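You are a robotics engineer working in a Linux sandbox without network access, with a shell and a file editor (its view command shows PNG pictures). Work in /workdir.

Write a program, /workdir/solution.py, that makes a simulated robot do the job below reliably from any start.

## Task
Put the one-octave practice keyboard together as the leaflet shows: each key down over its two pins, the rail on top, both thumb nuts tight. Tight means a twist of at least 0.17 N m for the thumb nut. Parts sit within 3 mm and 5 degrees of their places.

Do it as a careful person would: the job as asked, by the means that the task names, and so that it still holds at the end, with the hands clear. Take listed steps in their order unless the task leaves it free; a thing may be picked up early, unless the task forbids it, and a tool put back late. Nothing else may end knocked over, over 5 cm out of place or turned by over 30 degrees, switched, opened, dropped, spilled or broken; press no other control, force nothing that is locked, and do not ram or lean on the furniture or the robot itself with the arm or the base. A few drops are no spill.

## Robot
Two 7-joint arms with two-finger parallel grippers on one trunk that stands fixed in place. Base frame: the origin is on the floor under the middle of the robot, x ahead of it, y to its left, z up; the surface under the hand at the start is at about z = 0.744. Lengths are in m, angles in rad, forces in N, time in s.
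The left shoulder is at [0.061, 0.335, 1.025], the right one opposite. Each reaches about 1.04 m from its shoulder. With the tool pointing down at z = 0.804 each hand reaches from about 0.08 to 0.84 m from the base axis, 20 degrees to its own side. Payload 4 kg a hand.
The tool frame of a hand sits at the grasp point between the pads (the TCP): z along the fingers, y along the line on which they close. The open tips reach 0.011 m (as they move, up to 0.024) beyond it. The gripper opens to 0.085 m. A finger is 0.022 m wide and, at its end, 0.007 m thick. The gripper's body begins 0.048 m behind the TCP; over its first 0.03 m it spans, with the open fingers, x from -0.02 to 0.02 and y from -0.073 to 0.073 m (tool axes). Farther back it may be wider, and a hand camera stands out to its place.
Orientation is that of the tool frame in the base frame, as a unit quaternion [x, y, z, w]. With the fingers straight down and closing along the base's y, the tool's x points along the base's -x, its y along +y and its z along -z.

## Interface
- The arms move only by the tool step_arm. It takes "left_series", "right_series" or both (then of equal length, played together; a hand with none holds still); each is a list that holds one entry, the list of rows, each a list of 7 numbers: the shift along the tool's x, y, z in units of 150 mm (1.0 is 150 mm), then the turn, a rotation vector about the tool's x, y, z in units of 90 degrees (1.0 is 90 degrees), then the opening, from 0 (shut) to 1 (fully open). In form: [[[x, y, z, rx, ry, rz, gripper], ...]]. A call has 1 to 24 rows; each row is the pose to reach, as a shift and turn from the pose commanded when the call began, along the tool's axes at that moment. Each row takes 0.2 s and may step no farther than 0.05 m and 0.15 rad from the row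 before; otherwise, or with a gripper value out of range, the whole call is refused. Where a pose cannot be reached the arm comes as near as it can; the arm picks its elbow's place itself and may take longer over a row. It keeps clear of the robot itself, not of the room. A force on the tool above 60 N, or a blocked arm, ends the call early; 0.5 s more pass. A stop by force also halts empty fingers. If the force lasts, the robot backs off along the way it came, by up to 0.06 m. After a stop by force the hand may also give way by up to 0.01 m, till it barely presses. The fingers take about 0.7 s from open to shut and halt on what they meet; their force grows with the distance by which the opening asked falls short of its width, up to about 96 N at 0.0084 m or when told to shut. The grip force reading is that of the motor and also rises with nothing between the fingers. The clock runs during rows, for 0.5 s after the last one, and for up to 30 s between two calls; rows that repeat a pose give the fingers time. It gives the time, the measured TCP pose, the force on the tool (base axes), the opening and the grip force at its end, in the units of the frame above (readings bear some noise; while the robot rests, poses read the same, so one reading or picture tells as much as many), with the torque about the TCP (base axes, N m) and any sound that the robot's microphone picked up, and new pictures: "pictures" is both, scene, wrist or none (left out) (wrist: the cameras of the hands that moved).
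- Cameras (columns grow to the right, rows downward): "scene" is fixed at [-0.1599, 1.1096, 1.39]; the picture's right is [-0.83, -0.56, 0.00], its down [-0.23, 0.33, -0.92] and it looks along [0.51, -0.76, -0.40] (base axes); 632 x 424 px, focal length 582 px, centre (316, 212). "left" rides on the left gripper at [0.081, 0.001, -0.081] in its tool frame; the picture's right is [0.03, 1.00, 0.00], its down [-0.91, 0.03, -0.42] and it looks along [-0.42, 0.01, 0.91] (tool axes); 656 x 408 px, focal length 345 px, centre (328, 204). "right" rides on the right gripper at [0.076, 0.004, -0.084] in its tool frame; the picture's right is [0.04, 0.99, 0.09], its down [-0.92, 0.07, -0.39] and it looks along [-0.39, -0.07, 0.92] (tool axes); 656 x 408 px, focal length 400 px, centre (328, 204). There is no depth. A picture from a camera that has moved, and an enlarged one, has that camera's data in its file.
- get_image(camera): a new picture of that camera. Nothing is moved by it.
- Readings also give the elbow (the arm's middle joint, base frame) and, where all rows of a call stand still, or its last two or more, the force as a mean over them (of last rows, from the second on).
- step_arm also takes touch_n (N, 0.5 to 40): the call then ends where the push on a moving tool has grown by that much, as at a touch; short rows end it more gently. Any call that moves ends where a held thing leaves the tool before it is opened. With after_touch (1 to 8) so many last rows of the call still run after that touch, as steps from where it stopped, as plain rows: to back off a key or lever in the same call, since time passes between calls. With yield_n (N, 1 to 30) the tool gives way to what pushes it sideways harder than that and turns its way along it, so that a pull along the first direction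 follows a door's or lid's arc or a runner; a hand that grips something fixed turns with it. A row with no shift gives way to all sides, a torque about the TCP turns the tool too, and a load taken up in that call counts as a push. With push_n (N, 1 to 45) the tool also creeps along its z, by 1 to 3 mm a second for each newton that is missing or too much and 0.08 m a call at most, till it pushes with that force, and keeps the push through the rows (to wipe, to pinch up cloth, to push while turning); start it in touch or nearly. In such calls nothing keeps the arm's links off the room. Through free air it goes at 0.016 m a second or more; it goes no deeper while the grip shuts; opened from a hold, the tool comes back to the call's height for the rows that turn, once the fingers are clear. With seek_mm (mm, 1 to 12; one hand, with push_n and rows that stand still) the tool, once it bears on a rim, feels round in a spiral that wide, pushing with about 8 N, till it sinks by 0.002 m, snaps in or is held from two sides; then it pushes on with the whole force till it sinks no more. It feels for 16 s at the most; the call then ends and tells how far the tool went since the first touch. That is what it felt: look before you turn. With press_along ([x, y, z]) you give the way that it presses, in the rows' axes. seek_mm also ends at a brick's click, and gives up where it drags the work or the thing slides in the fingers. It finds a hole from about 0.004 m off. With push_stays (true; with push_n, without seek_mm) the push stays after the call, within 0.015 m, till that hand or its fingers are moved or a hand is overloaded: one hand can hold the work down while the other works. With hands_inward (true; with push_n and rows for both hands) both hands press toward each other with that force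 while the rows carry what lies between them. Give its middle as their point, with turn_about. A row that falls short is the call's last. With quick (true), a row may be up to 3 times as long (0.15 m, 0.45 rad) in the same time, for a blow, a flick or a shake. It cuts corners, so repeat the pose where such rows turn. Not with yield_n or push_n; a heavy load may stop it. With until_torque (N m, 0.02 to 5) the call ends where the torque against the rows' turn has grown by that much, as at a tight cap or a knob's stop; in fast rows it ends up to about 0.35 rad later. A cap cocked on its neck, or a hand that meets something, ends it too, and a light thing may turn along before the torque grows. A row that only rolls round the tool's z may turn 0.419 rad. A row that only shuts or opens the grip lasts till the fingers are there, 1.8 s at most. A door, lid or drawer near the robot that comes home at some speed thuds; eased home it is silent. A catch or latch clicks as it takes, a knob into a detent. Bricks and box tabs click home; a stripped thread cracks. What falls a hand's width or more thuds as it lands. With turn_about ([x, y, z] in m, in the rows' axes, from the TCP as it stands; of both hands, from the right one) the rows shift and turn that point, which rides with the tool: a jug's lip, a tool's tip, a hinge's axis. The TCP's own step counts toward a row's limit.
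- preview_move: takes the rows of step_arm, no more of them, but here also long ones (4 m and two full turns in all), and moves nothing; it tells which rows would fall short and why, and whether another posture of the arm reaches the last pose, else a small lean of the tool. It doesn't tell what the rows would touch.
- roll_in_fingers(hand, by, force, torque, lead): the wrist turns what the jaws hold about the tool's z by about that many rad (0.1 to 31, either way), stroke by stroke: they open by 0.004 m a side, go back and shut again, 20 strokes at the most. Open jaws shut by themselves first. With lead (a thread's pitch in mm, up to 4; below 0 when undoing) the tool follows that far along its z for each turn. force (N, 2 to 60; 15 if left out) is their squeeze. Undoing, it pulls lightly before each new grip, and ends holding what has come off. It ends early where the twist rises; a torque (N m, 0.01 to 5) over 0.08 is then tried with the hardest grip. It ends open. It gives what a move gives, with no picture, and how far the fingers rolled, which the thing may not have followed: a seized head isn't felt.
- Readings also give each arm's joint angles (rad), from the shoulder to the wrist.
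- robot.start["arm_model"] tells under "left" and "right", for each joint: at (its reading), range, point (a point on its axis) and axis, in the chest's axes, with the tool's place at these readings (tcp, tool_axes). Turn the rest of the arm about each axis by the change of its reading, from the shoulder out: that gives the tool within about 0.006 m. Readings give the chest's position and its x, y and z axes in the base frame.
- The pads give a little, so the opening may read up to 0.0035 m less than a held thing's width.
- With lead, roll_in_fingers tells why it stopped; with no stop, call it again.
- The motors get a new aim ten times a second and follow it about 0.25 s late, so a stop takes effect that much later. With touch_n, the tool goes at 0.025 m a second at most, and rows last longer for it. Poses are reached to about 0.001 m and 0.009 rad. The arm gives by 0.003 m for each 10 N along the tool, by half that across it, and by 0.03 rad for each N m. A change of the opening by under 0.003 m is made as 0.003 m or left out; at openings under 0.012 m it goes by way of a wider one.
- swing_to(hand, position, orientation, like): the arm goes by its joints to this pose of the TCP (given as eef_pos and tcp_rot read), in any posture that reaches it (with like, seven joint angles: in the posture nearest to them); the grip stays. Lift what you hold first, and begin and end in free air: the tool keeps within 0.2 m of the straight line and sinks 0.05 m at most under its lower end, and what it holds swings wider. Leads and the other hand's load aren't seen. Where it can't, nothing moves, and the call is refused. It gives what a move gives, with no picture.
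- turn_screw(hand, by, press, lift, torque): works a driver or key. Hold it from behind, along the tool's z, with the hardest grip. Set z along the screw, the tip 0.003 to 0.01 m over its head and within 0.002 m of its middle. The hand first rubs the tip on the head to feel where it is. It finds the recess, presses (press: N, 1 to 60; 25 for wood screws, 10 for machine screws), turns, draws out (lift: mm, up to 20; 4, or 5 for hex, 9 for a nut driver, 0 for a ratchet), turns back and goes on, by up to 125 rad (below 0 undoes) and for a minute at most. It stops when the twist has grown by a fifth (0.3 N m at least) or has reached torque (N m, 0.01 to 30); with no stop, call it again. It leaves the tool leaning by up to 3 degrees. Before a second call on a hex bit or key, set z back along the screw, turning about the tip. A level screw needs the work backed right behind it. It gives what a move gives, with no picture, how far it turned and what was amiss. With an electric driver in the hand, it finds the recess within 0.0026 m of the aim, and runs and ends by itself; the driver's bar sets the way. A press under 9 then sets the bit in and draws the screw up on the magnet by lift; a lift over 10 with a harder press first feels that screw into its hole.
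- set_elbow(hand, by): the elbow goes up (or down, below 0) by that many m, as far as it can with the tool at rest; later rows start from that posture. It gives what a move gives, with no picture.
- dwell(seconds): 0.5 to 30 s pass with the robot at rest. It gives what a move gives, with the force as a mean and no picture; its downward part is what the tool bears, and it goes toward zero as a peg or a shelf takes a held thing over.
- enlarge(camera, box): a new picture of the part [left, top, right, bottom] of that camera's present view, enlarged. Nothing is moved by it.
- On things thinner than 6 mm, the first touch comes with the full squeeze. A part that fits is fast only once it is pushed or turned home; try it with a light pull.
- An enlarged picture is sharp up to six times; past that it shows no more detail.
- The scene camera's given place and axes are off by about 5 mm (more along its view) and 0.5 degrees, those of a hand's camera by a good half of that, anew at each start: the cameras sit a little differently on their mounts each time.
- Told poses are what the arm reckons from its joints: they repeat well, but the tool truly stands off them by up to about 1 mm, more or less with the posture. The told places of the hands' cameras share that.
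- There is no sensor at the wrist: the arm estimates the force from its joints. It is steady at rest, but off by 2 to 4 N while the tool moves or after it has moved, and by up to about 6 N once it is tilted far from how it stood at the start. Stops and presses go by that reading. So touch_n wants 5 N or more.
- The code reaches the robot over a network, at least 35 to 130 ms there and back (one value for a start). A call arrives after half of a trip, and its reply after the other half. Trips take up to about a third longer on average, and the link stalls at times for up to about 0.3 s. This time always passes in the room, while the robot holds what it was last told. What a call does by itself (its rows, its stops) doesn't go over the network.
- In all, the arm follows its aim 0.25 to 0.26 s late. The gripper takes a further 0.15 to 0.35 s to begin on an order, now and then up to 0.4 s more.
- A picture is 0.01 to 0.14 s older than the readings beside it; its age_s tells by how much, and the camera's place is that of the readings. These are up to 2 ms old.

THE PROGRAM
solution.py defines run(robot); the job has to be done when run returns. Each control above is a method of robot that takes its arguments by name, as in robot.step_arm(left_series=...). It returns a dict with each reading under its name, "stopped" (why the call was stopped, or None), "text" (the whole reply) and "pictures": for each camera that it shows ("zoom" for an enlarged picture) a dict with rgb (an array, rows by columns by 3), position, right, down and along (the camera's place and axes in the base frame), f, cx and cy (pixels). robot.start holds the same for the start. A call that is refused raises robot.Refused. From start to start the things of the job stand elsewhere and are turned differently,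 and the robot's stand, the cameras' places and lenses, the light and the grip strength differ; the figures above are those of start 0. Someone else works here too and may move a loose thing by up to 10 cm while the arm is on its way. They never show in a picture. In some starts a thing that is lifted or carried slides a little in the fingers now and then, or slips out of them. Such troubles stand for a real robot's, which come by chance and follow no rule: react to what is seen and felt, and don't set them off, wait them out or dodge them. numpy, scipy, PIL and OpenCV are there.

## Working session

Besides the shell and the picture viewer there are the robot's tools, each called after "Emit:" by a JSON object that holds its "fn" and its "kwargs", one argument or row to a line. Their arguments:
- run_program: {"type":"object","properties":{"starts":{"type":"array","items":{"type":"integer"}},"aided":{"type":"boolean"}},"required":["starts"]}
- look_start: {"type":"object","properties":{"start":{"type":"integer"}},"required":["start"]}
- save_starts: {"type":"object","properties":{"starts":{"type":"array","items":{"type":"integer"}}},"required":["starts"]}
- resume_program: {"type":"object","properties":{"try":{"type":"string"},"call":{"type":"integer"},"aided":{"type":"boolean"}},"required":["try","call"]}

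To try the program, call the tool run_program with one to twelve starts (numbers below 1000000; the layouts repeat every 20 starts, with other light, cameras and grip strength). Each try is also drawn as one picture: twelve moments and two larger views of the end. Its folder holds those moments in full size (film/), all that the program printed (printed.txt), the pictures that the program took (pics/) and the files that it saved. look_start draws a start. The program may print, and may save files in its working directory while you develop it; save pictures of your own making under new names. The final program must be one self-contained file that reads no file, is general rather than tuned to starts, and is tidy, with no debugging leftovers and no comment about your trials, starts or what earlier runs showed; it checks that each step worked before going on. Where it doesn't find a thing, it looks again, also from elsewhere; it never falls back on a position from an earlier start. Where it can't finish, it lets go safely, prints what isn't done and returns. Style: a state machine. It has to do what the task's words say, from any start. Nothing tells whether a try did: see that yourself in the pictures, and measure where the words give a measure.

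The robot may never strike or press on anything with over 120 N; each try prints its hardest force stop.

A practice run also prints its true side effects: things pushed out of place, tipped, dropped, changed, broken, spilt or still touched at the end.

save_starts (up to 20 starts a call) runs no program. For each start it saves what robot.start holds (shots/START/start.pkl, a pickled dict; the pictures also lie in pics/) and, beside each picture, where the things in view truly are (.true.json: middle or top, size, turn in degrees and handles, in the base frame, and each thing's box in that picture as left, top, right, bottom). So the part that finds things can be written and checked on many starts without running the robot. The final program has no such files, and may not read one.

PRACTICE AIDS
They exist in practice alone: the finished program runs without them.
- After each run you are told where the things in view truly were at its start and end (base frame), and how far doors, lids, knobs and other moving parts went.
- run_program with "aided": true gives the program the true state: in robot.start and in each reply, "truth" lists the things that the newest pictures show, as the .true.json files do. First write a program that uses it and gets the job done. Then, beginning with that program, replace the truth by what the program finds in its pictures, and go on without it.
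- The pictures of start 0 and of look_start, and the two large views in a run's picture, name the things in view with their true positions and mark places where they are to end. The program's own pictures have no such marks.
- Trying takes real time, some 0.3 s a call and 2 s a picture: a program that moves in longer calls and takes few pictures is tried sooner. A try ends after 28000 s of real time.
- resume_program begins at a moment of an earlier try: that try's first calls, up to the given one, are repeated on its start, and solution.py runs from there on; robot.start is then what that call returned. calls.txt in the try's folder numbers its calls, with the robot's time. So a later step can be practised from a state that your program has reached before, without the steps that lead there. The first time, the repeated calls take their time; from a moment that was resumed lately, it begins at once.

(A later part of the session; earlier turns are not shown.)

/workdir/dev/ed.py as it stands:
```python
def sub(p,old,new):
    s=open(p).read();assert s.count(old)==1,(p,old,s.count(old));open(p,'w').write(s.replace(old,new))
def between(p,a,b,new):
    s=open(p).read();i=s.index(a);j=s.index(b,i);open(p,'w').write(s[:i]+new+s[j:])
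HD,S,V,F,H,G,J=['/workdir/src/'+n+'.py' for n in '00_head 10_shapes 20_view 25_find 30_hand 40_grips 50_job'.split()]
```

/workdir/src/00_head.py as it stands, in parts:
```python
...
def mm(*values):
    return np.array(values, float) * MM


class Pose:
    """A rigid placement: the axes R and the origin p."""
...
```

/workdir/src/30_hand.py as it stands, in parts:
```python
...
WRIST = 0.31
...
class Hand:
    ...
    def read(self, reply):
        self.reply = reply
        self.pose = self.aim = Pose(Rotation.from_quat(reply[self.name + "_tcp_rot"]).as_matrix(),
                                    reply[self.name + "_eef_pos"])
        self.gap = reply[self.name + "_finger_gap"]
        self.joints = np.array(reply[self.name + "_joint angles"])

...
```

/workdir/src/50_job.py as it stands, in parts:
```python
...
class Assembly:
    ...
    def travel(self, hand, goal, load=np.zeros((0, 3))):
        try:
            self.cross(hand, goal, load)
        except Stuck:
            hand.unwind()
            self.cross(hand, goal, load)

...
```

```bash
cd /workdir && cat src/50_job.py | head -330
```

```text
# ----------------------------------------------------------------------------------------- the job

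Step = namedtuple("Step", "title name seats guide_top")
State = Enum("State", "CALIBRATE SURVEY CHOOSE MAKE_ROOM TAKE HAND_OVER SET_DOWN SEAT CHECK PRESS HOLD_FRAME "
                      "TIGHTEN WITHDRAW RECOVER END")
ROUGH_TABLE = 0.744
CARRY_HEIGHT = 0.092
NUT_TORQUE = 0.35
NUT_PITCH = 1.0
SETBACKS_PER_STEP = 12


def leaflet(scale):
    """The steps in the leaflet's order. A step's seats are equal poses of its part on the frame."""
    def seats(x, y, z, yaws=(0,)):
        return [Pose(turn(Z * yaw), mm(x, y, z) * scale) for yaw in yaws]

    steps = []
    for note, seat in WHITE_SEATS.items():
        steps.append(Step(f"key {note}", note, seats(0, PIN_Y[seat], BED), PIN_TOP))
        if note not in "CF":
            steps.append(Step(f"black key left of {note}", "black", seats(0, PIN_Y[seat - 1], BED), PIN_TOP))
    steps.append(Step("rail", "rail", seats(STUD_X, 0, CHEEK_TOP, (-np.pi / 2, np.pi / 2)), STUD_TOP))
    for side, y in (("right", -STUD_Y), ("left", STUD_Y)):
        on_stud = seats(STUD_X, y, THREAD_TOP, np.arange(12) * np.pi / 6)
        steps.append(Step(f"{side} thumb nut", "nut", on_stud, STUD_TOP))
    return steps


def misfit(part, seat):
    """How far the part's ends are off a seat (in the base frame): along it, across it and upward."""
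    ends = np.outer(part.shape.boxes[0, :, 0] * part.scale, X)
    offsets = (seat.inv() @ part.pose)(ends) - ends
    if part.name == "nut":
        offsets[:, :2] = offsets.mean(0)[:2]
    return np.abs(offsets).max(0)


class Assembly:
    """The state machine. Each state is a method that does one thing and returns the next state."""

    def __init__(self, robot):
        self.robot = robot
        self.hands = [Hand(robot, "left"), Hand(robot, "right")]
        self.frame = self.level = None
        self.steps = leaflet(1.0)
        self.done, self.setbacks = 0, 0
        self.boards, self.loose, self.released = {}, [], False
        self.plan = self.next_plan = self.hemmed_in = self.first_hold = self.hold = self.rest = self.last_seen = None

    def run(self):
        state = State.CALIBRATE
        while state is not State.END:
            state = self.advance(state)
        if self.done < len(self.steps):
            print("Not done:", ", ".join(step.title for step in self.steps[self.done:]))

    def advance(self, state):
        try:
            return getattr(self, state.name.lower())()
        except (Setback, self.robot.Refused) as setback:
            print(f"{self.step.title}, {state.name}: {setback}")
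            if isinstance(setback, Slip):
                self.last_seen, self.released = self.plan.hand.pose.p, True
            return State.RECOVER if self.setbacks <= SETBACKS_PER_STEP + 4 else State.END

    @property
    def step(self):
        return self.steps[min(self.done, len(self.steps) - 1)]

    def other(self, hand):
        return self.hands[hand is self.hands[0]]

    def obstacles(self, part):
        return [thing for thing in (self.frame, *self.boards.values(), *self.loose) if thing and thing is not part]

    # Moving about and looking

    def raised(self, tool, load):
        """The pose lifted so far that the hand and its load (points in the tool frame) pass over everything."""
        lowest = min(tool(np.r_[load, [[0, 0, 0.032]]])[:, 2].min(), undersides(tool, HAND_BOXES).min())
        return tool.shifted(Z * max(0, self.frame.pose.p[2] + CARRY_HEIGHT - lowest))

    def cross(self, hand, goal, load):
        """Goes up and over to the goal, or to above it if it is low.

        The tool turns round only while it points down, and keeps in front of the leaflet.
        """
        start, end = self.raised(hand.aim, load), self.raised(goal, load)
        first, last = (self.raised(plumb(pose), load) if pose.R[2, 2] > -0.5 else pose for pose in (start, end))
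        sweeps = len(load) > 0 and first.R[:, 0] @ last.R[:, 0] < 0.7
        detour = []
        for pose in (first, last):
            x, _, z = self.frame.pose.inv()(pose.p)
            too_far = x + 0.04 if sweeps else x - 0.05
            if too_far > 0.02 and z < 0.27:
                detour.append(pose.shifted(-self.frame.pose.R[:, 0] * too_far))
        hand.go(start, stride=0.015)
        hand.go(*(pose for pose in (first, *detour, last) if pose not in (start, end)), end)

    def travel(self, hand, goal, load=np.zeros((0, 3))):
        try:
            self.cross(hand, goal, load)
        except Stuck:
            hand.unwind()
            self.cross(hand, goal, load)

    def park(self, hand):
        if np.linalg.norm(hand.pose.p - hand.home.p) > 0.02:
            self.travel(hand, hand.home)
        if hand.wound_up:
            hand.unwind()

    def make_way_for(self, hand):
        self.park(self.other(hand))
        if hand.wound_up:
            self.park(hand)

    def look(self, hand, target, distance=0.37, yaw=0.0, pitch=-0.3):
        """A view of the target, with the camera at that yaw from the frame's; none if it is out of reach."""
        pose = hand.viewpoint(target, distance, heading(self.frame.pose.R[:, 0]) + yaw, pitch)
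        if pose is None:
            return []
        self.make_way_for(hand)
        self.travel(hand, hand.aim)
        hand.opening = WIDEST
        self.travel(hand, pose)
        return [hand.snap()]

    def reach_down(self, hand, tool):
        """Lowers the shut fingers to that pose or until they touch, and gives the distance that is left."""
        self.make_way_for(hand)
        self.travel(hand, hand.aim)
        hand.opening = 0
        self.travel(hand, tool)
        hand.go(tool.shifted(Z * 0.028), stride=0.015)
        return hand.feel(tool, force=6)

    def track_frame(self, views, others=()):
        """Measures the frame's place anew, and tells whether the views show it."""
        for spread in (0, 3, 15, 15, 40, 40, 40, 60, 60, 60):
            frame = self.frame
            if spread:
                frame, _ = search(frame, views, (spread, spread, 0, 0, 0, 4 * spread), others, rounds=10)
            guess = Pose(turn(Z * heading(frame.pose.R[:, 0])), [*frame.pose.p[:2], self.level])
            frame = fit(frame, views, (2, 1.5, 1, 0.7, 0.5), (3, 3, 1, 1.5, 1.5, 20), others, guess)
            if support(frame, views, others) > 0.6:
                self.frame = frame
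                return True
        return False

    def in_seat(self, part, step):
        limits = mm(2.5, 2.5, 7.5) if step.name == "nut" else mm(2.5, 1.7, 1.7)
        return any((misfit(part, self.frame.pose @ seat) < limits).all() for seat in step.seats)

    def missing(self, counts=lambda part: True):
        known = Counter(part.name for part in self.loose if counts(part))
        return Counter(step.name for step in self.steps[self.done:]) - known

    def credible(self, sightings):
        """The frame's colour marks can look like a nut, but none gets onto the frame before its turn."""
        return [part for part in sightings if part.name != "nut" or self.step.name == "nut"
                or not self.frame.is_under(part) or part.skin[:, 2].min() < self.level + 0.006]

    def scan(self, place):
        """Looks at a place from three sides and renews what is known to lie there; gives doubtful sightings."""
        x, y, _ = self.frame.pose.inv()(place) / MM
        hand = self.hands[int(place[1] < 0.03)]
        x, y = RANDOM.normal((x, y), 15 * (self.setbacks > 1))
        views = sum((self.look(hand, self.frame.point(x + dx, y + dy * hand.side, 25))
                     for dx, dy in ((-45, -88), (70, 0), (-45, 88))), [])
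        if not views:
            return []
        if abs(y) < 250:
            self.track_frame(views, self.loose)
            part, _ = self.measure_seated(self.step, views, self.frame)
            if self.released and self.in_seat(part, self.step) and quality(part, views, [self.frame]) > 0.6:
                self.loose.append(part)
                return []
        self.boards = {side: find_board(side, self.frame, views) or self.boards.get(side) for side in (1, -1)}
        faint, hints = [], []
        for part in [part for part in self.loose if in_sight(part, views, self.frame)]:
            refitted = fit(part, views, (1, 1, 1), (1, 1, 1, 10, 10, 10), [self.frame])
            value = quality(refitted, views, [self.frame])
            if value < sure_from(part) or not beyond_doubt(part):
                self.loose.remove(part)
                if value > sure_from(part) - 0.1:
                    faint.append(part)
        for kind in (STICKER_HUE, ["black"], ["rail"], ["nut"]):
            wanted = Counter(name for name in self.missing(beyond_doubt).elements() if name in kind)
            if wanted:
                sure, doubtful = find_parts(wanted, self.frame, views, self.loose)
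                self.loose += self.credible(sure)
                hints += self.credible(doubtful)[:1]
        self.loose += [part for part in faint if not any(part.overlaps(thing, 0.15) for thing in self.loose)]
        return hints

    # States

    def calibrate(self):
        """Finds the frame, and views it from all round with each hand to calibrate the cameras."""
        for hand in self.hands:
            hand.camera.error = Pose()
            hand.go(Pose(hand.aim.R, [*hand.aim.p[:2], hand.home.p[2]]), hand.home)
        hand = self.hands[0]
        for x, y in ((0.5, 0.07), (0.62, 0.1), (0.4, 0.1), (0.5, 0.28), (0.45, -0.12)):
            hand.go(hand.viewpoint(np.array([x, y, ROUGH_TABLE + 0.025]), 0.42, 0))
            view = hand.snap()
            self.frame = find_frame(view, ROUGH_TABLE)
            if support(self.frame, [view]) > 0.6:
                break
        else:
            raise Setback("the frame is not in sight")
        views, sightings = [view], [self.frame]
        for hand in self.hands:
            middle = self.frame.point(-20, 0, 25)
            away = heading(middle - hand.shoulder) - heading(self.frame.pose.R[:, 0])
            for distance, yaw, pitch in ((0.32, -2 * hand.side, 0.35), (0.27, 0, -0.2), (0.32, 2 * hand.side, 0.35)):
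                for view in self.look(hand, middle, distance, away + yaw, pitch):
                    seen = best_supported([sight_frame(self.frame, view) for _ in range(2)], [view])
                    if support(seen, [view]) > 0.55:
                        views.append(view)
                        sightings.append(seen)
        self.frame = calibrate(views, sightings)
        if len(views) < 6 or min(support(self.frame, [view]) for view in views) < 0.5:
            raise Setback("the views of the frame do not agree")
        self.level, self.steps = self.frame.pose.p[2], leaflet(self.frame.scale)
        return State.SURVEY

    def survey(self):
        """Looks round, first where the part was last, then ever farther off, until all parts are known."""
        places = [self.frame.point(x, y, 0) for x, y in (
            (-20, 200), (-20, 430), (-20, -200), (-20, -430), (-20, 0), (220, -400), (220, 400),
            (0, -640), (0, 640), (-170, -300), (-170, 300), (-170, 0), (130, 0), (240, -620), (240, 620))]
        if self.last_seen is not None:
            places = sorted(places + [self.last_seen], key=lambda place: np.linalg.norm(place - self.last_seen))
        hints, followed = [], []
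        for count in itertools.count():
            hints = sorted((part for part in hints if self.missing()[part.name]), key=lambda part: part.certainty)
            if not self.missing() or not places:
                break
            if hints and len(followed) < 4 and (count >= 4 or self.last_seen is not None):
                followed.append(hints.pop())
                places.insert(0, followed[-1].skin.mean(0))
            hints += self.scan(places.pop(0))
        if all(part.name != self.step.name for part in self.loose):
            likely = [part for part in hints + followed if part.name == self.step.name and part.certainty > 0.5]
            self.loose += sorted(likely, key=lambda part: part.certainty)[-1:]
        self.last_seen = None
        return State.CHOOSE

    def choose(self):
        """Decides which part to take for this step, with which hand and how."""
        step, variety = self.step, 0.12 * self.setbacks ** 1.5
        parts = [part for part in self.loose if part.name == step.name]
        if not parts:
            self.setbacks = min(self.setbacks + 3, SETBACKS_PER_STEP)
            raise Setback("the part is not to be found")
        for part in parts:
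            if self.in_seat(part, step):
                self.loose.remove(part)
                return self.seated()
        parts = [part for part in parts if self.frame.is_under(part)] or parts
        plans = [plan_direct(part, step.seats, self.hands, self.frame, self.obstacles(part), variety) for part in parts]
        self.next_plan = self.rest = None
        if any(plans):
            self.plan = min(filter(None, plans),
                            key=lambda plan: plan.cost - 40 * plan.part.pose.p[2] - plan.part.certainty)
            return State.TAKE
        for part in parts:
            for self.plan in any_ways_to_take(part, self.hands, self.obstacles(part), variety):
                if part.name == "nut":
                    self.rest = plan_tip_over(self.plan, self.obstacles(part))
                else:
                    self.next_plan = plan_hand_over(self.plan, self.other(self.plan.hand), step.seats, self.frame)
                if self.rest or self.next_plan:
                    return State.TAKE
        self.hemmed_in = parts[RANDOM.integers(len(parts))]
        return State.MAKE_ROOM

    def make_room(self):
        """Frees a part that cannot be gripped as needed: puts it or a neighbour aside, or pushes it into the open."""
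        wanted = self.hemmed_in
        for part in sorted((part for part in self.loose if wanted.distance(part) < 0.012), key=wanted.distance):
            for self.plan in any_ways_to_take(part, self.hands, self.obstacles(part), 0.2 * self.setbacks):
                self.rest = free_place(self.plan, self.frame, self.boards.values(), self.loose)
                return State.TAKE
        push = plan_push(wanted, self.hands, self.frame, self.obstacles(wanted))
        self.loose.remove(wanted)
        self.last_seen = wanted.skin.mean(0)
        if push is None:
            raise Setback("there is no way to grip the part")
        hand, tool, shift = push
        self.last_seen += shift / 2
        if self.reach_down(hand, tool) > 0.004:
            raise Setback("the fingers met something on their way down")
        hand.feel(hand.aim.shifted(shift), force=7)
        return State.RECOVER

    def look_closely(self, plan, side_view, others):
        """The part as the hand sees it from a little way off."""
        views = [side_view, plan.hand.snap()]
        part = refine(plan.part, views, others)
        if part.name == "nut":
            rival = settle_any_way(part, views, others, ["nut"])
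            better = rival.certainty > max(quality(part, views, others) + 0.08, sure_from(rival))
            if better and can_lie_there(rival, self.frame, others):
                self.loose.append(squared_up(rival, lean=0.05))
                raise Setback("the nut lies otherwise than it seemed")
        value = support(part, views[1:], others)
        if value < 0.6 or value + colour_match(part, views[1:], others) < 1.25:
            raise Setback("the part is no longer where it was")
        part.certainty = plan.part.certainty
        return part

    def grasp(self, plan, part):
        hand, tool = plan.hand, part.pose @ plan.taking
        hand.feel(tool @ Pose(p=-Z * 0.022))
        if hand.feel(tool) > 0.003:
            raise Setback("the fingers met something on their way to the part")
        if not hand.squeeze(plan.grip.width):
            hand.set_fingers(plan.opening)
            raise Setback("the fingers did not close on the part")
        self.plan = plan
        self.hold = self.first_hold = plan.grip.tool @ Pose(p=tool.inv()(hand.pose.p) * [1, 0, 1])

    def take(self):
        """Looks at the part from close by, grips it and lifts it."""
        plan, hand = self.plan, self.plan.hand
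        self.make_way_for(hand)
```

```bash
cd /workdir && cat src/50_job.py | tail -n +331; cat dev/final.py; cat dev/build.sh
```

```text
        self.loose.remove(plan.part)
        self.last_seen = plan.part.pose.p
        hover = plan.part.pose @ plan.taking @ Pose(p=-Z * 0.04)
        hand.opening = plan.opening
        self.travel(hand, min((hover @ Pose(p=Y * aside) for aside in (-0.04, 0.04)), key=hand.strain))
        side_view = hand.snap()
        hand.go(Pose(hover.R, [*hover.p[:2], max(hover.p[2], hand.aim.p[2])]))
        hand.feel(hover)
        part = self.look_closely(plan, side_view, [self.frame] + self.loose)
        elsewhere = np.linalg.norm(part.pose(plan.grip.middle) - plan.part.pose(plan.grip.middle)) > 0.002
        if elsewhere and not is_clear(part.pose @ plan.taking, plan.opening, *surroundings(part, self.obstacles(part))):
            self.loose.append(part)
            return State.CHOOSE
        self.grasp(plan, part)
        self.travel(hand, hand.aim, self.load())
        return State.HAND_OVER if self.next_plan else State.SET_DOWN if self.rest else State.SEAT

    def load(self):
        return self.plan.part.at(self.hold.inv()).skin

    def hand_over(self):
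        """Passes the part to the other hand, which takes it by its top."""
        giving, taking = self.plan, self.next_plan
        self.travel(giving.hand, taking.part.pose @ giving.grip.tool, self.load())
        view = giving.hand.snap()
        self.measure_grip(view)
        part = taking.part.at(giving.hand.pose @ self.hold.inv())
        taking.hand.opening = taking.opening
        tool = part.pose @ taking.taking
        far_off = [tool @ Pose(p=back) for back in mm((0, -60, -140), (0, 60, -140)) if tool.R[2] @ back > 0]
        self.travel(taking.hand, max(far_off, key=lambda pose: np.linalg.norm(pose.p - giving.hand.pose(-Z * WRIST))))
        side_view = taking.hand.snap()
        taking = taking._replace(part=drooped(part, giving.grip, [view, side_view]))
        hover = taking.part.pose @ taking.taking @ Pose(p=-Z * 0.04)
        try:
            taking.hand.go(hover, stride=0.015)
            self.grasp(taking, self.look_closely(taking, side_view, []))
        except Setback:
            taking.hand.move(hover @ Pose(p=-Z * 0.12), stride=0.015)
            raise
        self.next_plan = None
        giving.hand.set_fingers(giving.grip.width + 0.016)
        giving.hand.go(giving.hand.aim @ Pose(p=-Z * 0.14), stride=0.015)
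        self.park(giving.hand)
        return State.SEAT

    def set_down(self):
        """Lowers the part until it touches and lets go: at its place of rest or, as a last resort, where it is."""
        hand, grip = self.plan.hand, self.plan.grip
        if self.setbacks <= SETBACKS_PER_STEP + 1:
            self.travel(hand, self.rest @ self.hold, self.load())
        hand.feel(hand.aim.shifted(Z * (self.level - 0.003 - hand.aim(self.load())[:, 2].min())), force=6)
        hand.set_fingers(grip.width + 0.008)
        self.last_seen = hand.pose.p
        hand.go(hand.aim @ Pose(p=-Z * 0.03), stride=0.01)
        return State.RECOVER

    def measure_grip(self, view):
        """Measures how the part lies in the fingers, where it may have slid, and gives it."""
        expected, as_gripped = self.plan.part.at(view.tool @ self.hold.inv()), view.tool @ self.first_hold.inv()
        jaws = np.abs(self.hold.R[:, 1])
        leeway = (0.4, 0.4, 0.4, 15, 15, 15) if expected.name == "nut" else (2, 2, 2, 20, 20, 20)
        fits = []
        for slide in (0, 2, 5, 5, 10, 10):
            part = expected
            if slide:
                part, _ = search(part, [view], np.r_[slide * (1.05 - jaws), slide * 25 * (jaws + 0.05)], rounds=7)
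            part = fit(part, [view], (1.5, 1.5, 1, 1, 0.7, 0.5), leeway, guess=as_gripped)
            fits.append((support(part, [view]) - 0.02 * (slide > 0), part))
            value, part = max(fits, key=lambda entry: entry[0])
            if value > 0.78 and slide:
                break
        if value < 0.55:
            raise Setback("the part does not show in the fingers")
        self.hold = part.pose.inv() @ view.tool
        return part

    def seated_tool(self):
        return self.frame.pose @ self.plan.seat @ self.hold

    def seat(self):
        """Lines the part up above its pins or studs, lowers it over them and lets go."""
        hand, step = self.plan.hand, self.step
        rise = step.guide_top * MM * self.frame.scale - self.plan.seat.p[2]
        self.travel(hand, self.seated_tool(), self.load())
        for _ in range(10):
            view = hand.snap()
            part = self.measure_grip(view)
            if not self.track_frame([view], [part]):
                raise Setback("the frame is not where it was")
            above = self.seated_tool().shifted(Z * (rise + 0.005))
            if np.linalg.norm(above.p - hand.aim.p) > 0.002:
                hand.go(Pose(above.R, [*above.p[:2], max(above.p[2], hand.aim.p[2])]))
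                if hand.feel(above) > 0.003:
                    raise Setback("something is in the way above the frame")
                continue
            hand.go(above)
            if self.lower(rise):
                hand.set_fingers(self.plan.grip.width + 0.005)
                self.last_seen, self.released = hand.pose.p, True
                hand.go(hand.aim.shifted(Z * 0.06), stride=0.012)
                return State.CHECK
            hand.go(Pose(hand.aim.R, [*hand.aim.p[:2], above.p[2]]), stride=0.01)
        raise Setback("the part does not go down")

    def lower(self, rise):
        """Lowers the part as far as the fingers can go, and tells whether it went there."""
        hand, tool = self.plan.hand, self.seated_tool()
        up = release_height(tool, self.plan.grip.width, self.frame)
        if up is None:
            raise Setback("the fingers have no room at the seat")
        if self.step.name == "nut":
            if hand.feel(tool.shifted(Z * up), force=6) > 0.003:
                hand.play([hand.aim] * 3, push_n=8, seek_mm=2.5, press_along=(-Z @ hand.aim.R).tolist())
            return hand.pose.p[2] - tool.p[2] < up + 0.0035
        if hand.feel(tool.shifted(Z * max(up, rise - 0.012)), force=7) > 0.003:
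            return False
        self.measure_grip(hand.snap())
        if np.linalg.norm(self.seated_tool().minus(tool) * [1, 1, 1, 0.05, 0.05, 0.05]) > 0.003:
            return False
        return hand.feel(tool.shifted(Z * up), force=9) < 0.005

    def measure_seated(self, step, views, frame):
        """The part of that step as the views show it on its pins or studs, and the fit's support."""
        part = Part(step.name, frame.pose @ step.seats[0], frame.scale)
        lifted, _ = search(part, views, (0.5, 0.3, 6, 0, 0 if step.name == "nut" else 30, 0), [frame], rounds=5)
        fits = [fit(start, views, (1.5, 1, 1, 0.7), (1, 0.7, 3, 10, 10, 5), [frame]) for start in (part, lifted)]
        values = [support(fits[0], views, [frame]), support(fits[1], views, [frame]) - 0.03]
        return fits[np.argmax(values)], max(values)

    def check(self):
        """Looks whether the part sits in its place."""
        view = self.plan.hand.snap()
        self.track_frame([view], [Part(self.step.name, self.frame.pose @ self.plan.seat, self.frame.scale)])
        part, value = self.measure_seated(self.step, [view], self.frame)
        if value > 0.55 and self.in_seat(part, self.step):
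            return self.seated()
        if value > 0.55 and self.setbacks < 2 and self.step.name != "nut":
            self.setbacks += 1
            return State.PRESS
        raise Setback("the part does not show in its place")

    def press(self):
        """Presses a part that has stuck on its pins down with the shut fingers."""
        hand = self.plan.hand
        hand.set_fingers(0)
        hand.feel(self.seated_tool().shifted(Z * 0.005))
        hand.go(hand.aim.shifted(Z * 0.06), stride=0.012)
        hand.set_fingers(0.02)
        return State.CHECK

    def seated(self):
        return State.HOLD_FRAME if self.step.name == "nut" else self.step_done(self.step.seats[0])

    def step_done(self, seat):
        shape = self.frame.shape.joined(SHAPES[self.step.name], Pose(seat.R, seat.p / self.frame.scale))
        self.frame = Part("frame", self.frame.pose, self.frame.scale, shape)
        self.done, self.setbacks, self.last_seen, self.released = self.done + 1, 0, None, False
        return State.WITHDRAW if self.done == len(self.steps) else State.CHOOSE

    def hold_frame(self):
        """Holds the frame down by the cheek opposite the nut, so that it cannot turn along with it."""
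        hand = self.hands[int(self.step.seats[0].p[1] > 0)]
        R = self.frame.pose.R @ turn(-X * 0.35 * hand.side) @ facing_down(0)
        tools = [Pose(R, self.frame.point(x, 88 * hand.side, CHEEK_TOP) - R[:, 2] * fingertip(0)) for x in (-70, 60)]
        tool = min(tools, key=hand.strain)
        self.last_seen = self.frame.pose(self.step.seats[0].p)
        if self.reach_down(hand, tool.shifted(-Z * 0.008)) > 0.016:
            raise Setback("the fingers met something above the cheek")
        hand.play([hand.aim] * 6, push_n=15, push_stays=True, press_along=(-Z @ hand.aim.R).tolist())
        return State.TIGHTEN

    def tighten(self):
        """Takes the nut on its stud from straight above and turns it until the twist has held twice."""
        frame, stud = self.frame, self.step.seats[0]
        hand = self.hands[int(stud.p[1] < 0)]
        width = 2 * NUT_RADIUS * MM * frame.scale
        grip = Pose(facing_down(0), Z * ((COLLAR + 2) * MM * frame.scale + fingertip(width)))
        home = Pose(p=[*stud.p[:2], (CHEEK_TOP + RAIL_TOP) * MM * frame.scale])
        hand.opening = width + 0.011
        self.travel(hand, frame.pose @ stud @ grip)
        view = hand.snap()
        self.track_frame([view], [Part("nut", frame.pose @ stud, frame.scale)])
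        nut, _ = self.measure_seated(self.step, [view], self.frame)
        height = np.clip(nut.pose.p[2] - self.frame.pose.p[2], home.p[2], stud.p[2])
        tool = self.frame.pose @ Pose(p=[*stud.p[:2], height]) @ grip
        hand.go(tool.shifted(Z * 0.02))
        if hand.feel(tool) > 0.003:
            raise Setback("the fingers met something on their way to the nut")
        stops, torque = 0, max(NUT_TORQUE - 0.03 * self.setbacks, 0.26)
        for _ in range(10):
            hand.read(self.robot.roll_in_fingers(
                hand=hand.name, by=3 if stops else 14, force=20, torque=torque, lead=NUT_PITCH))
            stops += any(sign in (hand.reply["stopped"] or "") for sign in ("rose to the torque", "turns too hard"))
            if stops == 2 or hand.gap < width or hand.pose.p[2] < (self.frame.pose @ home @ grip).p[2] - 0.004:
                break
        hand.set_fingers(width + 0.011)
        hand.go(hand.aim.shifted(Z * 0.04), stride=0.012)
        view = hand.snap()
        self.track_frame([view], [Part("nut", self.frame.pose @ home, frame.scale)])
        nut, value = self.measure_seated(self.step._replace(seats=[home]), [view], self.frame)
        self.travel(self.other(hand), self.other(hand).aim)
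        if stops < 2 or value < 0.5 or misfit(nut, self.frame.pose @ home).max() > 0.002:
            raise Setback("the nut is not tight on the rail")
        return self.step_done(home)

    def withdraw(self):
        """Takes both hands clear of the work."""
        for hand in self.hands:
            self.park(hand)
        return State.END

    def recover(self):
        """After a setback: sets down what is held, draws the hands back and starts the step afresh."""
        self.setbacks += 1
        if self.level is None:
            return State.CALIBRATE if self.setbacks < 4 else State.END
        for hand in self.hands:
            if not hand.gripping and hand.pose.p[2] < self.level + 0.1:
                hand.move(hand.aim @ Pose(p=-Z * 0.03), stride=0.01)
        if self.plan and self.plan.hand.gripping:
            self.park(self.other(self.plan.hand))
            origin = self.plan.part.pose
            lay_well = origin.R[2, 2] > 0.98 and origin.p[2] < self.level + 0.02 and self.plan.cost < 1
            goes_back = lay_well and self.rest is not origin
            self.rest = origin if goes_back else free_place(self.plan, self.frame, self.boards.values(), self.loose)
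            return State.SET_DOWN
        return State.SURVEY if self.setbacks <= SETBACKS_PER_STEP else State.WITHDRAW


def run(robot):
    Assembly(robot).run()
#!/bin/sh
cd /workdir; cat src/*.py $@ > solution.py; python -m py_compile solution.py; wc -l solution.py
```

```bash
cd /workdir && cat src/40_grips.py; cat dev/debug.py
```

```text
# ---------------------------------------------------------------------------------- choosing grips

Grip = namedtuple("Grip", "tool middle width")          # the tool and the fingertips' middle in the part's frame
Plan = namedtuple("Plan", "cost part hand grip taking opening seat")
PITCHES = (0, -0.15, 0.15, -0.3, 0.3, -0.45, 0.45, -0.6)
HAND_BOXES = np.array([[(-45, -64, -330), (45, 64, -78)], [(40, -35, -125), (108, 35, -62)]]) * MM


def hand_boxes(opening):
    return np.r_[HAND_BOXES, finger_boxes(opening)]


def undersides(tool, boxes):
    """The height of each box's lowest corner."""
    return tool.p[2] + (boxes * tool.R[2]).min(1).sum(1)


def is_clear(tool, opening, points, ground, room=1.2 * MM):
    """Whether the hand keeps off the points and the ground. The rounded backs of the fingers need no room."""
    boxes = hand_boxes(opening)
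    lowest = undersides(tool, boxes)
    if lowest[:2].min() < ground + 0.025 or lowest.min() < ground + 0.7 * MM:
        return False
    points = tool.inv()(points)
    points = points[(points[:, 2] < fingertip(opening) + room) & (np.abs(points[:, 1]) < 0.11)]
    points = points[np.abs(points[:, 0]) < np.where(points[:, 2] < -0.06, 0.11, 0.022)]
    return (box_distance(points, boxes) > -0.5 * MM).all() and (box_distance(points, boxes[[2, 6]]) > room).all()


def bar_grips(part, quarters, best_x):
    """Grips across a key or the rail from so many quarter turns off its top, with their costs."""
    boxes = part.shape.boxes * part.scale
    front, rear = boxes[:, 0, 0].min(), boxes[:, 1, 0].max()
    for x, quarter in itertools.product(np.r_[np.linspace(front + 6 * MM, rear - 6 * MM, 24), best_x], quarters):
        across = 1 + quarter % 2
        under_pads = np.clip(x + mm(-14, 0, 14), front, rear)
        cuts = [boxes[(boxes[:, 0, 0] <= at) & (at <= boxes[:, 1, 0])] for at in under_pads]
        widths = [np.ptp(cut[:, :, across]) for cut in cuts]
        if np.ptp(widths) > 0.1 * MM:
            continue
        middle = (cuts[1][:, 0].min(0) + cuts[1][:, 1].max(0)) / 2
        middle = np.array([x, middle[1], middle[2] if across == 2 else boxes[0, 1, 2] / 2 + 0.5 * MM])
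        for way, pitch in itertools.product((1, -1), PITCHES):
            R = turn(X * quarter * np.pi / 2) @ facing_down(heading(X * way), pitch)
            cost = abs(x * way - best_x) * 15 if part.name == "rail" else abs(x - best_x) * 15 + 0.6 * (way < 0)
            yield cost + 3 * abs(pitch), Grip(Pose(R, middle - R[:, 2] * fingertip(widths[1])), middle, widths[1])


def nut_grips(part, pitches):
    """Grips across the nut's head, with their costs."""
    width = 2 * NUT_RADIUS * MM * part.scale
    offsets = mm((0, 0), (2, 0), (0, 3), (3.3, 0), (4.3, 0), (3.3, 3))
    for yaw, pitch, (shy, aside) in itertools.product(np.arange(12) * np.pi / 6, pitches, offsets):
        R, middle = facing_down(yaw, pitch), mm(0, 0, (COLLAR + NUT_TOP) / 2) * part.scale
        tool = Pose(R, middle + R @ [aside, 0, 3.5 * MM - fingertip(width)] + part.pose.R[2] * shy)
        yield 3 * abs(pitch) + 0.1 * abs(wrap(yaw)) + 250 * (shy + aside), Grip(tool, middle, width)


def seating_grips(part):
    """The grips with which the part can be set in its place."""
    if part.name == "nut":
        return nut_grips(part, np.arange(-6, 7) * 0.15)
    return bar_grips(part, [0], 0.025 if part.name == "rail" else 0.035)


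def release_height(tool, width, frame):
    """How far above this pose the hand can open without touching the keyboard, or None."""
    near = frame.skin[np.linalg.norm(frame.skin - tool.p, axis=1) < 0.2]
    clear = (up for up in np.arange(0, 18, 0.5) * MM
             if is_clear(tool.shifted(Z * up), width + 0.005, near, frame.pose.p[2], 0.8 * MM)
             and is_clear(tool.shifted(Z * up), width, near, frame.pose.p[2], 0.8 * MM))
    return next(clear, None)


def usable_seat(hand, part, grip, seats, frame):
    """Of the equal seats (in the frame's own axes) one in which the hand can set the part, or None."""
    for seat in sorted(seats, key=lambda seat: -np.trace(frame.pose.R @ seat.R @ part.pose.R.T)):
        tool = frame.pose @ seat @ grip.tool
        if hand.can_lift_from(tool, 0.07) and release_height(tool, grip.width, frame) is not None:
            return seat
    return None


def surroundings(part, obstacles):
    """The points that the hand has to keep off while it takes the part, and the level of the ground."""
    ground = part.skin[:, 2].min()
    points = np.concatenate([thing.skin for thing in obstacles])
    near = (points[:, 2] > ground + 2 * MM) & (box_distance(part.pose.inv()(points), part.shape.boxes) < 0.16)
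    return np.r_[part.skin, points[near]], ground


def ways_to_take(part, grips, hands, obstacles, variety):
    """Plans to take the part from where it lies, the cheapest first. The jaws may come at a slant."""
    points, ground = surroundings(part, obstacles)
    slants = [0] if part.name == "nut" else [0, -0.2, 0.2, -0.4, 0.4]
    options = [(cost + 5 * abs(slant) + narrow + variety * RANDOM.random(), grip, slant, spare)
               for cost, grip in grips if part.pose.R[2] @ grip.tool.R[:, 2] < -0.4
               for slant in slants for spare, narrow in ((0.011, 0), (0.007, 0.5), (0.0045, 1.5))]
    for cost, grip, slant, spare in sorted(options, key=lambda option: option[0]):
        taking = grip.tool.turned(X * slant, grip.middle)
        tool, opening = part.pose @ taking, grip.width + spare + 0.012 * abs(slant)
        able = [hand for hand in hands if hand.can_lift_from(tool)]
        if able and is_clear(tool, opening, points, ground):
            for hand in sorted(able, key=lambda hand: hand.stretch(tool)):
                yield Plan(cost, part, hand, grip, taking, opening, None)


def any_ways_to_take(part, hands, obstacles, variety):
    """Plans to take the part from any side, first those that leave room for the other hand."""
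    grips = nut_grips(part, np.arange(-20, 21) * 0.15) if part.name == "nut" else bar_grips(part, range(4), -0.062)
    return itertools.islice(ways_to_take(part, grips, hands, obstacles, variety), 200)


def plan_direct(part, seats, hands, frame, obstacles, variety):
    """A plan to take the part and seat it with one grip, or None."""
    for plan in ways_to_take(part, seating_grips(part), hands, obstacles, variety):
        seat = usable_seat(plan.hand, part, plan.grip, seats, frame)
        if seat is not None:
            return plan._replace(seat=seat)
    return None


def plan_hand_over(giving, taker, seats, frame):
    """A plan for the other hand to take the part, with the part where the two hands meet; or None."""
    giver, place = giving.hand, np.array([min(frame.pose.p[0] - 0.06, 0.44), 0, frame.pose.p[2] + 0.16])
    in_the_way = giving.grip.tool(surface_points(hand_boxes(giving.grip.width + 0.012), 10 * MM))
    turns = [turn(Z * yaw) @ turn(X * roll) for yaw in np.arange(12) * np.pi / 6 for roll in np.arange(16) * np.pi / 8]
    for cost, grip in sorted(seating_grips(giving.part), key=lambda option: option[0]):
        if box_distance(grip.tool.inv()(in_the_way), hand_boxes(grip.width + 0.016)).min() < 0.025:
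            continue
        seat = usable_seat(taker, giving.part, grip, seats, frame)
        pointing = np.transpose([giving.grip.tool.R[:, 2], grip.tool.R[:, 2]])
        easy = np.transpose([-0.7 * Z - Y * giver.side, -0.7 * Z - Y * taker.side])
        for R in sorted(turns, key=lambda R: -np.sum(R @ pointing * easy) - 0.01 * R[0, 0])[:8] if seat else ():
            part = giving.part.at(Pose(R, place - R @ (grip.middle + giving.grip.middle) / 2))
            tools = part.pose @ giving.grip.tool, part.pose @ grip.tool
            apart = (tools[0](-Z * WRIST) - tools[1](-Z * WRIST))[1] * giver.side > 0.25
            if apart and giver.reaches(tools[0]) and taker.reaches(tools[1]):
                return Plan(cost, part, taker, grip, grip.tool, grip.width + 0.016, seat)
    return None


def plan_tip_over(plan, obstacles):
    """Where to set a nut down again so that it comes to lie a quarter turn nearer to upright, or None."""
    nut = plan.part
    hinge, middle = (nut.pose @ plan.grip.tool).R[:, 1], nut.pose(plan.grip.middle)
    for angle in (1.4, -1.4):
        tipped = nut.at(nut.pose.turned(hinge * angle, middle))
        rest = tipped.pose.shifted(Z * (nut.skin[:, 2].min() - tipped.skin[:, 2].min()))
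        tool = rest @ plan.grip.tool
        if rest.R[2, 2] > nut.pose.R[2, 2] + 0.7 and plan.hand.can_lift_from(tool):
            if is_clear(tool, plan.opening, *surroundings(nut.at(rest), obstacles)):
                return rest
    return None


def is_on_edge(part, board):
    """Whether the part lies over the board's side or the ends of its ribs, where it would topple."""
    across = board.pose.inv()(part.skin)[:, 1]
    return np.abs(across[:, None] - board.shape.boxes[:, :, 1].ravel() * board.scale).min() < 0.005


def free_place(plan, frame, boards, others):
    """Where to put the part aside: the emptiest even spot beside the frame, with the tool above it."""
    part, hand, hold = plan.part, plan.hand, plan.grip.tool
    R = part.pose.R
    if part.name != "nut":
        lying = [frame.pose.R @ turn(Z * yaw) @ turn(X * roll) for yaw in (0, np.pi) for roll in rolls("black")]
        R = max(lying, key=lambda R: np.sum(R @ hold.R * facing_down(0)))

    def merit(spot):
        there = part.at(spot)
        room = min(thing.distance(there) for thing in [frame] + others)
        even = not any(is_on_edge(there, board) for board in boards if board)
        return hand.can_lift_from(spot @ hold), room > 0.012, even, room

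    return max((Pose(R, frame.point(-20, y * hand.side, 20)) for y in range(150, 460, 5)), key=merit)


def useful_shifts(part, hands, frame, obstacles):
    """Shifts that take a hemmed-in part to where it can be gripped, roughly the best first."""
    yaw, middle = heading(part.pose.R[:, 0]), part.skin.mean(0)
    eighths, lengths = (range(8), [0.04]) if part.name == "nut" else ((0, 4), (0.04, 0.08, 0.12, 0.2))

    def crowding(shift):
        return max(0, *(-thing.distance(part.at(part.pose.shifted(shift + Z * 3 * MM))) for thing in obstacles))

    def promise(shift):
        before, after = (abs(frame.pose.inv()(at)[0] - 0.01) for at in (middle, middle + shift))
        blocked = any(crowding(shift * t) > crowding(0) + 3 * MM for t in (0.25, 0.5, 0.75, 1))
        if blocked or after > max(0.14, before):
            return 0
        ways = any_ways_to_take(part.at(part.pose.shifted(0.85 * shift)), hands, obstacles, 0)
        return sum(0.75 - way.hand.stretch(way.part.pose @ way.taking) for way in ways) * RANDOM.uniform(0.5, 1)

    shifts = [turn(Z * (yaw + k * np.pi / 4)) @ X * length for k in eighths for length in lengths]
    promises = np.array([promise(shift) for shift in shifts])
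    return [shifts[k] for k in np.argsort(-promises) if promises[k] > 0]


def plan_push(part, hands, frame, obstacles):
    """A hand, the pose of its shut fingers behind the part and their shift to push it into the open; or None."""
    points, ground = surroundings(part, obstacles)
    for shift in useful_shifts(part, hands, frame, obstacles):
        way = unit(shift)
        end = part.skin[part.skin @ way < (part.skin @ way).min() + 4 * MM]
        for _ in range(200):
            tips = end.mean(0) - way * 0.021 + np.cross(Z, way) * RANDOM.normal(0, 4 * MM)
            tips[2] = RANDOM.uniform(end[:, 2].min() + 2 * MM, end[:, 2].max() - 4 * MM)
            tool = Pose(facing_down(heading(way) + RANDOM.integers(4) * np.pi / 2), tips + Z * fingertip(0))
            poses = [tool.shifted((shift + way * 0.008) * t) for t in np.linspace(0, 1, 10)]
            for hand in sorted(hands, key=lambda hand: hand.stretch(tool)):
                if is_clear(tool, 0, points, ground) and all(
                        hand.reaches(pose) and is_clear(pose, 0, points[len(part.skin):], ground) for pose in poses):
                    return hand, tool, poses[-1].p - tool.p
    return None


import pickle,time,os,traceback,warnings
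warnings.filterwarnings('ignore','Gimbal')
np.set_printoptions(precision=2,suppress=True,linewidth=200)
RESUME=None
HOOK=None
SETB=[0];MAXSETB=5
LOG=[];TXT=[];NOW=[0,0]
def note(*a): TXT.append('%4d %6.1f '%tuple(NOW)+' '.join(str(x) for x in a))
_print=print
def print(*a): _print(*a);note('PRINT',*a)
def mark(*P): LOG[-1]['parts']+=[(p.name,p.pose.R,p.pose.p,p.scale) for p in P]
def desc(p): return '%s(%.0f %.0f %.0f h%.0f t%.0f q%.2f)'%(p.name,*(p.pose.p*1000),np.degrees(heading(p.pose.R[:,0])),np.degrees(np.arccos(np.clip(p.pose.R[2,2],-1,1))),p.certainty)
class Spy:
    def __init__(s,r): s.r=r;s.start=r.start;s.Refused=r.Refused
    def __getattr__(s,n):
        def f(**k):
            r=getattr(s.r,n)(**k);NOW[0]+=1;NOW[1]=r.get('time_s',NOW[1])
            ex=[l for l in r['text'].split('\n') if not l.startswith(('left','right','chest','time','stop','truth','pic','the pic'))]
            if r['stopped'] or n!='step_arm' or (ex and not r['pictures']): note('   ',n,(r['stopped'] or '')[:110],ex,[r.get(h+'_eef_pos') for h in('left','right') if h+'_series' in k or k.get('hand')==h])
            return r
        return f
def wrapm(cls,name,after):
    old=getattr(cls,name)
    def f(s,*a,**k):
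        b=dict(s.__dict__);b['loose']=list(b.get('loose',[]));r=old(s,*a,**k);after(s,r,b,*a,**k);return r
    setattr(cls,name,f)
STATE=['']
def _snap(s,v,b):
    p=s.reply['pictures'][s.name];LOG.append(dict(tag=STATE[0],hand=s.name,pic=p,gap=s.gap,parts=[],truth=s.reply.get('truth')));v.n=len(LOG)-1
wrapm(Hand,'snap',_snap)
wrapm(Hand,'play',lambda s,r,b,P,**k: r or s.reply['stopped'] or note('    SHORT',s.name,P[-1].p,s.pose.minus(P[-1])*1000,s.reply[s.name+'_joint angles']))
wrapm(Hand,'squeeze',lambda s,r,b,w: note('    squeeze pic',len(LOG)-1,'%.1f'%(w*1000),s.gap,s.reply[s.name+'_finger_force'],s.reply[s.name+'_contact_force']))
wrapm(Assembly,'measure_grip',lambda s,r,b,v: (mark(r),note('    grip pic',v.n,s.hold.minus(s.plan.grip.tool)*1000,'%.2f'%support(r,[v]))))
wrapm(Assembly,'track_frame',lambda s,r,b,V,o=(): (mark(s.frame),note('    frame pic',V[-1].n,r,s.frame.pose.minus(b['frame'].pose)*1000,'%.2f'%support(s.frame,V,o))))
wrapm(Assembly,'measure_seated',lambda s,r,b,st,V,f: (mark(r[0]),note('    seated pic',V[-1].n,st.name,misfit(r[0],f.pose@st.seats[0])*1000,(f.pose@st.seats[0]).inv()(r[0].pose.p)*1000,'%.2f col %.2f'%(r[1],_cm(r[0],V,[f])))))
wrapm(Assembly,'scan',lambda s,r,b,p,*a: (mark(*s.loose),note('    scan pic',len(LOG)-1,p,'new',*[desc(q) for q in s.loose if q not in b['loose']],'gone',*[desc(q) for q in b['loose'] if q not in s.loose],'hints',*[desc(q) for q in r],*[desc(q) for k,q in s.boards.items() if q and not b['boards'].get(k)])))
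wrapm(Assembly,'lower',lambda s,r,b,*a: note('    lower',r,s.plan.hand.pose.minus(s.seated_tool())*1000,s.plan.hand.reply[s.plan.hand.name+'_contact_force']))
_cm=colour_match
def colour_match(part,views,others,required=()):
    r=_cm(part,views,others,required)
    if not required: mark(part);note('    close pic',views[0].n,desc(part),'sup %.2f col %.2f'%(support(part,views,others),r))
    return r
_rf=refine
def refine(part,views,others):
    r=_rf(part,views,others);LOG[views[0].n]['parts'].append((r.name,r.pose.R,r.pose.p,r.scale));note('    refine',r.pose.minus(part.pose)*1000,'%.2f'%support(r,views[:1],others));return r
def _plan(p): return '%s %s cost %.2f x %.0f rot %s slant %.2f open %.1f'%(desc(p.part),p.hand.name,p.cost,p.grip.middle[0]*1000,Rotation.from_matrix(p.grip.tool.R@np.diag([1,-1,-1])).as_euler('XZY').round(2),np.linalg.norm(p.taking.minus(p.grip.tool)[3:]),p.opening*1000)
wrapm(Assembly,'make_room',lambda s,r,b: r is State.TAKE and note('    plan ASIDE',_plan(s.plan),s.rest.p))
wrapm(Assembly,'choose',lambda s,r,b: r is State.TAKE and note('    plan',_plan(s.plan),'THEN '+_plan(s.next_plan) if s.next_plan else '','TIP' if s.rest else ''))
def P2(p): return None if p is None else (p.R,p.p)
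def freeze(a,state):
    pl=lambda p: p and (p.cost,(p.part.name,P2(p.part.pose)),a.hands.index(p.hand),(P2(p.grip.tool),p.grip.middle,p.grip.width),P2(p.taking),p.opening,P2(p.seat))
    return dict(boards={s:(b.name,P2(b.pose)) for s,b in a.boards.items() if b},state=state.name,frame=a.frame and (P2(a.frame.pose),a.frame.scale),level=a.level,done=a.done,setbacks=a.setbacks,loose=[(p.name,P2(p.pose)) for p in a.loose],plan=pl(a.plan),next_plan=pl(a.next_plan),rest=P2(a.rest),hold=P2(a.hold),last_seen=a.last_seen,hands=[(P2(h.camera.mount),P2(h.camera.error),h.opening,h.gripping) for h in a.hands])
def thaw(a,d):
    Q=lambda p: p and Pose(*p);k=d['frame'][1];a.frame=Part('frame',Q(d['frame'][0]),k);a.steps=leaflet(k)
    for i in range(d['done']): a.step_done(a.step.seats[0].shifted(Z*(-.005 if a.step.name=='nut' else 0)))
    a.level,a.setbacks,a.last_seen,a.rest=d['level'],d['setbacks'],d['last_seen'],Q(d['rest']);a.loose=[Part(n,Q(p),k) for n,p in d['loose']]
    def pl(p):
        if not p:return None
        part=Part(p[1][0],Q(p[1][1]),k);part=([q for q in a.loose if np.allclose(q.pose.p,part.pose.p)]+[part])[0]
        return Plan(p[0],part,a.hands[p[2]],Grip(Q(p[3][0]),*p[3][1:]),Q(p[4]),p[5],Q(p[6]))
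    a.plan,a.next_plan=pl(d['plan']),pl(d['next_plan']);a.hold=a.first_hold=Q(d.get('hold')) or a.plan and a.plan.grip.tool
    for p in a.loose:p.certainty=.85
    a.boards={s:Part(n,Q(p),k) for s,(n,p) in d.get('boards',{}).items()}
    for h,(m,e,o,g) in zip(a.hands,d['hands']): h.camera.mount,h.camera.error,h.opening,h.gripping=Q(m),Q(e),o,g
    return State[d['state']]
def run(robot):
    snaps={}
    if RESUME:
        old=pickle.load(open('/workdir/runs/%s/out.pkl'%RESUME[0],'rb'));robot.start['pictures']=old['pictures'];NOW[0]=RESUME[1]
    a=Assembly(Spy(robot));state=thaw(a,old['snaps'][RESUME[1]]) if RESUME else State.CALIBRATE
    t0=time.time();c0=time.process_time()
    try:
        while state is not State.END:
            if HOOK: state=HOOK(a,state)
            if state is State.END: break
            STATE[0]=state.name+' '+a.step.title;note(STATE[0],*[h.joints[[0,1,2,5,6]] for h in a.hands] if state.name in('SEAT','CHOOSE','HAND_OVER','SET_DOWN') else '');snaps.setdefault(NOW[0],freeze(a,state));n=a.setbacks
            state=a.advance(state)
            if state is State.RECOVER: note('SETBACK');SETB[0]+=1
            if SETB[0]>MAXSETB: print('DEV ABORT');break
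        print('DONE',a.done,'pics',len(LOG),'real %.0f cpu %.0f'%(time.time()-t0,time.process_time()-c0))
    finally:
        open('log.txt','w').write('\n'.join(TXT)+'\n')
        for e in LOG: e['pic']=dict(e['pic'],rgb=cv2.imencode('.png',e['pic']['rgb'])[1])
        pickle.dump(dict(log=LOG,snaps=snaps,start={k:v for k,v in robot.start.items() if k!='pictures'},pictures=robot.start['pictures'],cams={h.name:[P2(h.camera.mount),P2(h.camera.error)] for h in a.hands}),open('out.pkl','wb'))
```

```bash
cd /workdir && cat dev/exp11.py; cat dev/final.py; cat dev/many.py; grep -c swing_to runs/034_start*/log.txt; grep -h -B3 -A3 swing_to runs/034_start405/log.txt | cut -c1-200 | head -60
```

```text
MAXSETB=14
def HOOK(a,state):
    if state is not State.SURVEY: return state
    rng=np.random.default_rng(int(a.hands[0].pose.p[0]*1e4));bad=0;n=0
    for hand in a.hands:
        a.make_way_for(hand)
        for k in range(14):
            try:
                for j in range(2):
                    while True:
                        P=Pose(facing_down(rng.uniform(-np.pi,np.pi),rng.choice([0,-.6,-.95,.45])),[rng.uniform(.3,.6),hand.side*rng.uniform(-.1,.6),a.level+.2])
                        if hand.reaches(P) and a.frame.pose.inv()(P.p)[0]<0:break
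                    a.travel(hand,P);n+=1
                note('at',hand.name,hand.joints);a.park(hand);note('parked',hand.joints,hand.wound_up)
            except (Setback,a.robot.Refused) as e: bad+=1;note('FAIL',e,hand.joints)
    print('moves',n,'bad',bad)
    return State.WITHDRAW
def run(robot):
    Assembly(robot).run()
MAXSETB=14
runs/034_start405/log.txt:2
runs/034_start408/log.txt:0
 113  419.6     step_arm  ['head pan, tilt: [0.374, 0.979]'] [[0.381, -0.5114, 1.0801]]
 114  421.1     set_elbow  ['head pan, tilt: [0.374, 0.979]'] [[0.3808, -0.5115, 1.0798]]
 115  424.1     step_arm  ['head pan, tilt: [0.374, 0.979]'] [[0.5969, -0.7094, 1.2876]]
 116  432.3     swing_to  ['head pan, tilt: [0.374, 0.979]'] [[0.5969, -0.7089, 1.2872]]
 117  435.3     step_arm  ['head pan, tilt: [0.374, 0.979]'] [[0.3786, -0.511, 1.0819]]
 118  436.1     set_elbow  ['head pan, tilt: [0.374, 0.979]'] [[0.379, -0.5109, 1.0818]]
 119  439.2     swing_to  ['head pan, tilt: [0.374, 0.979]'] [[0.3793, -0.5108, 1.0814]]
 120  440.6     step_arm  ['head pan, tilt: [0.374, 0.979]'] [[0.4609, -0.5558, 1.0799]]
 120  440.6 parked [-0.5   0.36  0.02  1.3  -0.01  1.48  0.53] False
 121  443.1     step_arm  ['head pan, tilt: [0.374, 0.979]'] [[0.3193, -0.3726, 0.9378]]
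```

```bash
cd /workdir && python - <<'E'
exec(open('/workdir/dev/ed.py').read())
sub(J,"""        far_off = [tool @ Pose(p=back) for back in mm((0, -60, -140), (0, 60, -140)) if tool.R[2] @ back > 0]
        self.travel(taking.hand, max(far_off, key=lambda pose: np.linalg.norm(pose.p - giving.hand.pose(-Z * WRIST))))
""","""        far_off = [tool @ Pose(p=mm(0, aside, -140)) for aside in (-60, 60)]
        self.travel(taking.hand, max(far_off, key=lambda pose: (
            min(pose.p[2], tool.p[2]), np.linalg.norm(pose.p - giving.hand.pose(-Z * WRIST)))))
""")
E
awk 'length>120' src/*.py; dev/build.sh dev/debug.py dev/many.py; ls dev; ls shots
```

```text
1884 solution.py
ba0.py
base0.py
build.sh
cal.pkl
crop.py
data.py
debug.py
drops.pkl
ed.py
exp1.py
exp10.py
exp11.py
exp2.py
exp3.py
exp4.py
exp5.py
exp6.py
exp7.py
exp8.py
exp9.py
final.py
fit0.pkl
fit0.py
geo0.py
lab.npy
lay.py
lg.sh
lib.py
lq.sh
many.py
mkdrops.py
mont.py
parts.pkl
res.py
show.py
survey_run.py
t_111.py
t_board.py
t_cal.py
t_close.py
t_col.py
t_drop.py
t_find.py
t_fp.py
t_g1.py
t_g2.py
t_h2.py
t_h3.py
t_ho.py
t_lab.py
t_mat.py
t_n1.py
t_n10.py
t_n11.py
t_n2.py
t_n3.py
t_n4.py
t_n5.py
t_n6.py
t_n7.py
t_n8.py
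t_n9.py
t_nut.py
t_plan.py
t_tip.py
t_tip2.py
t_w.py
t_x.py
0
1
10
11
12
13
14
15
16
17
18
19
2
20
21
22
23
25
26
3
32
33
34
4
40
42
45
46
5
52
53
6
7
8
9
```

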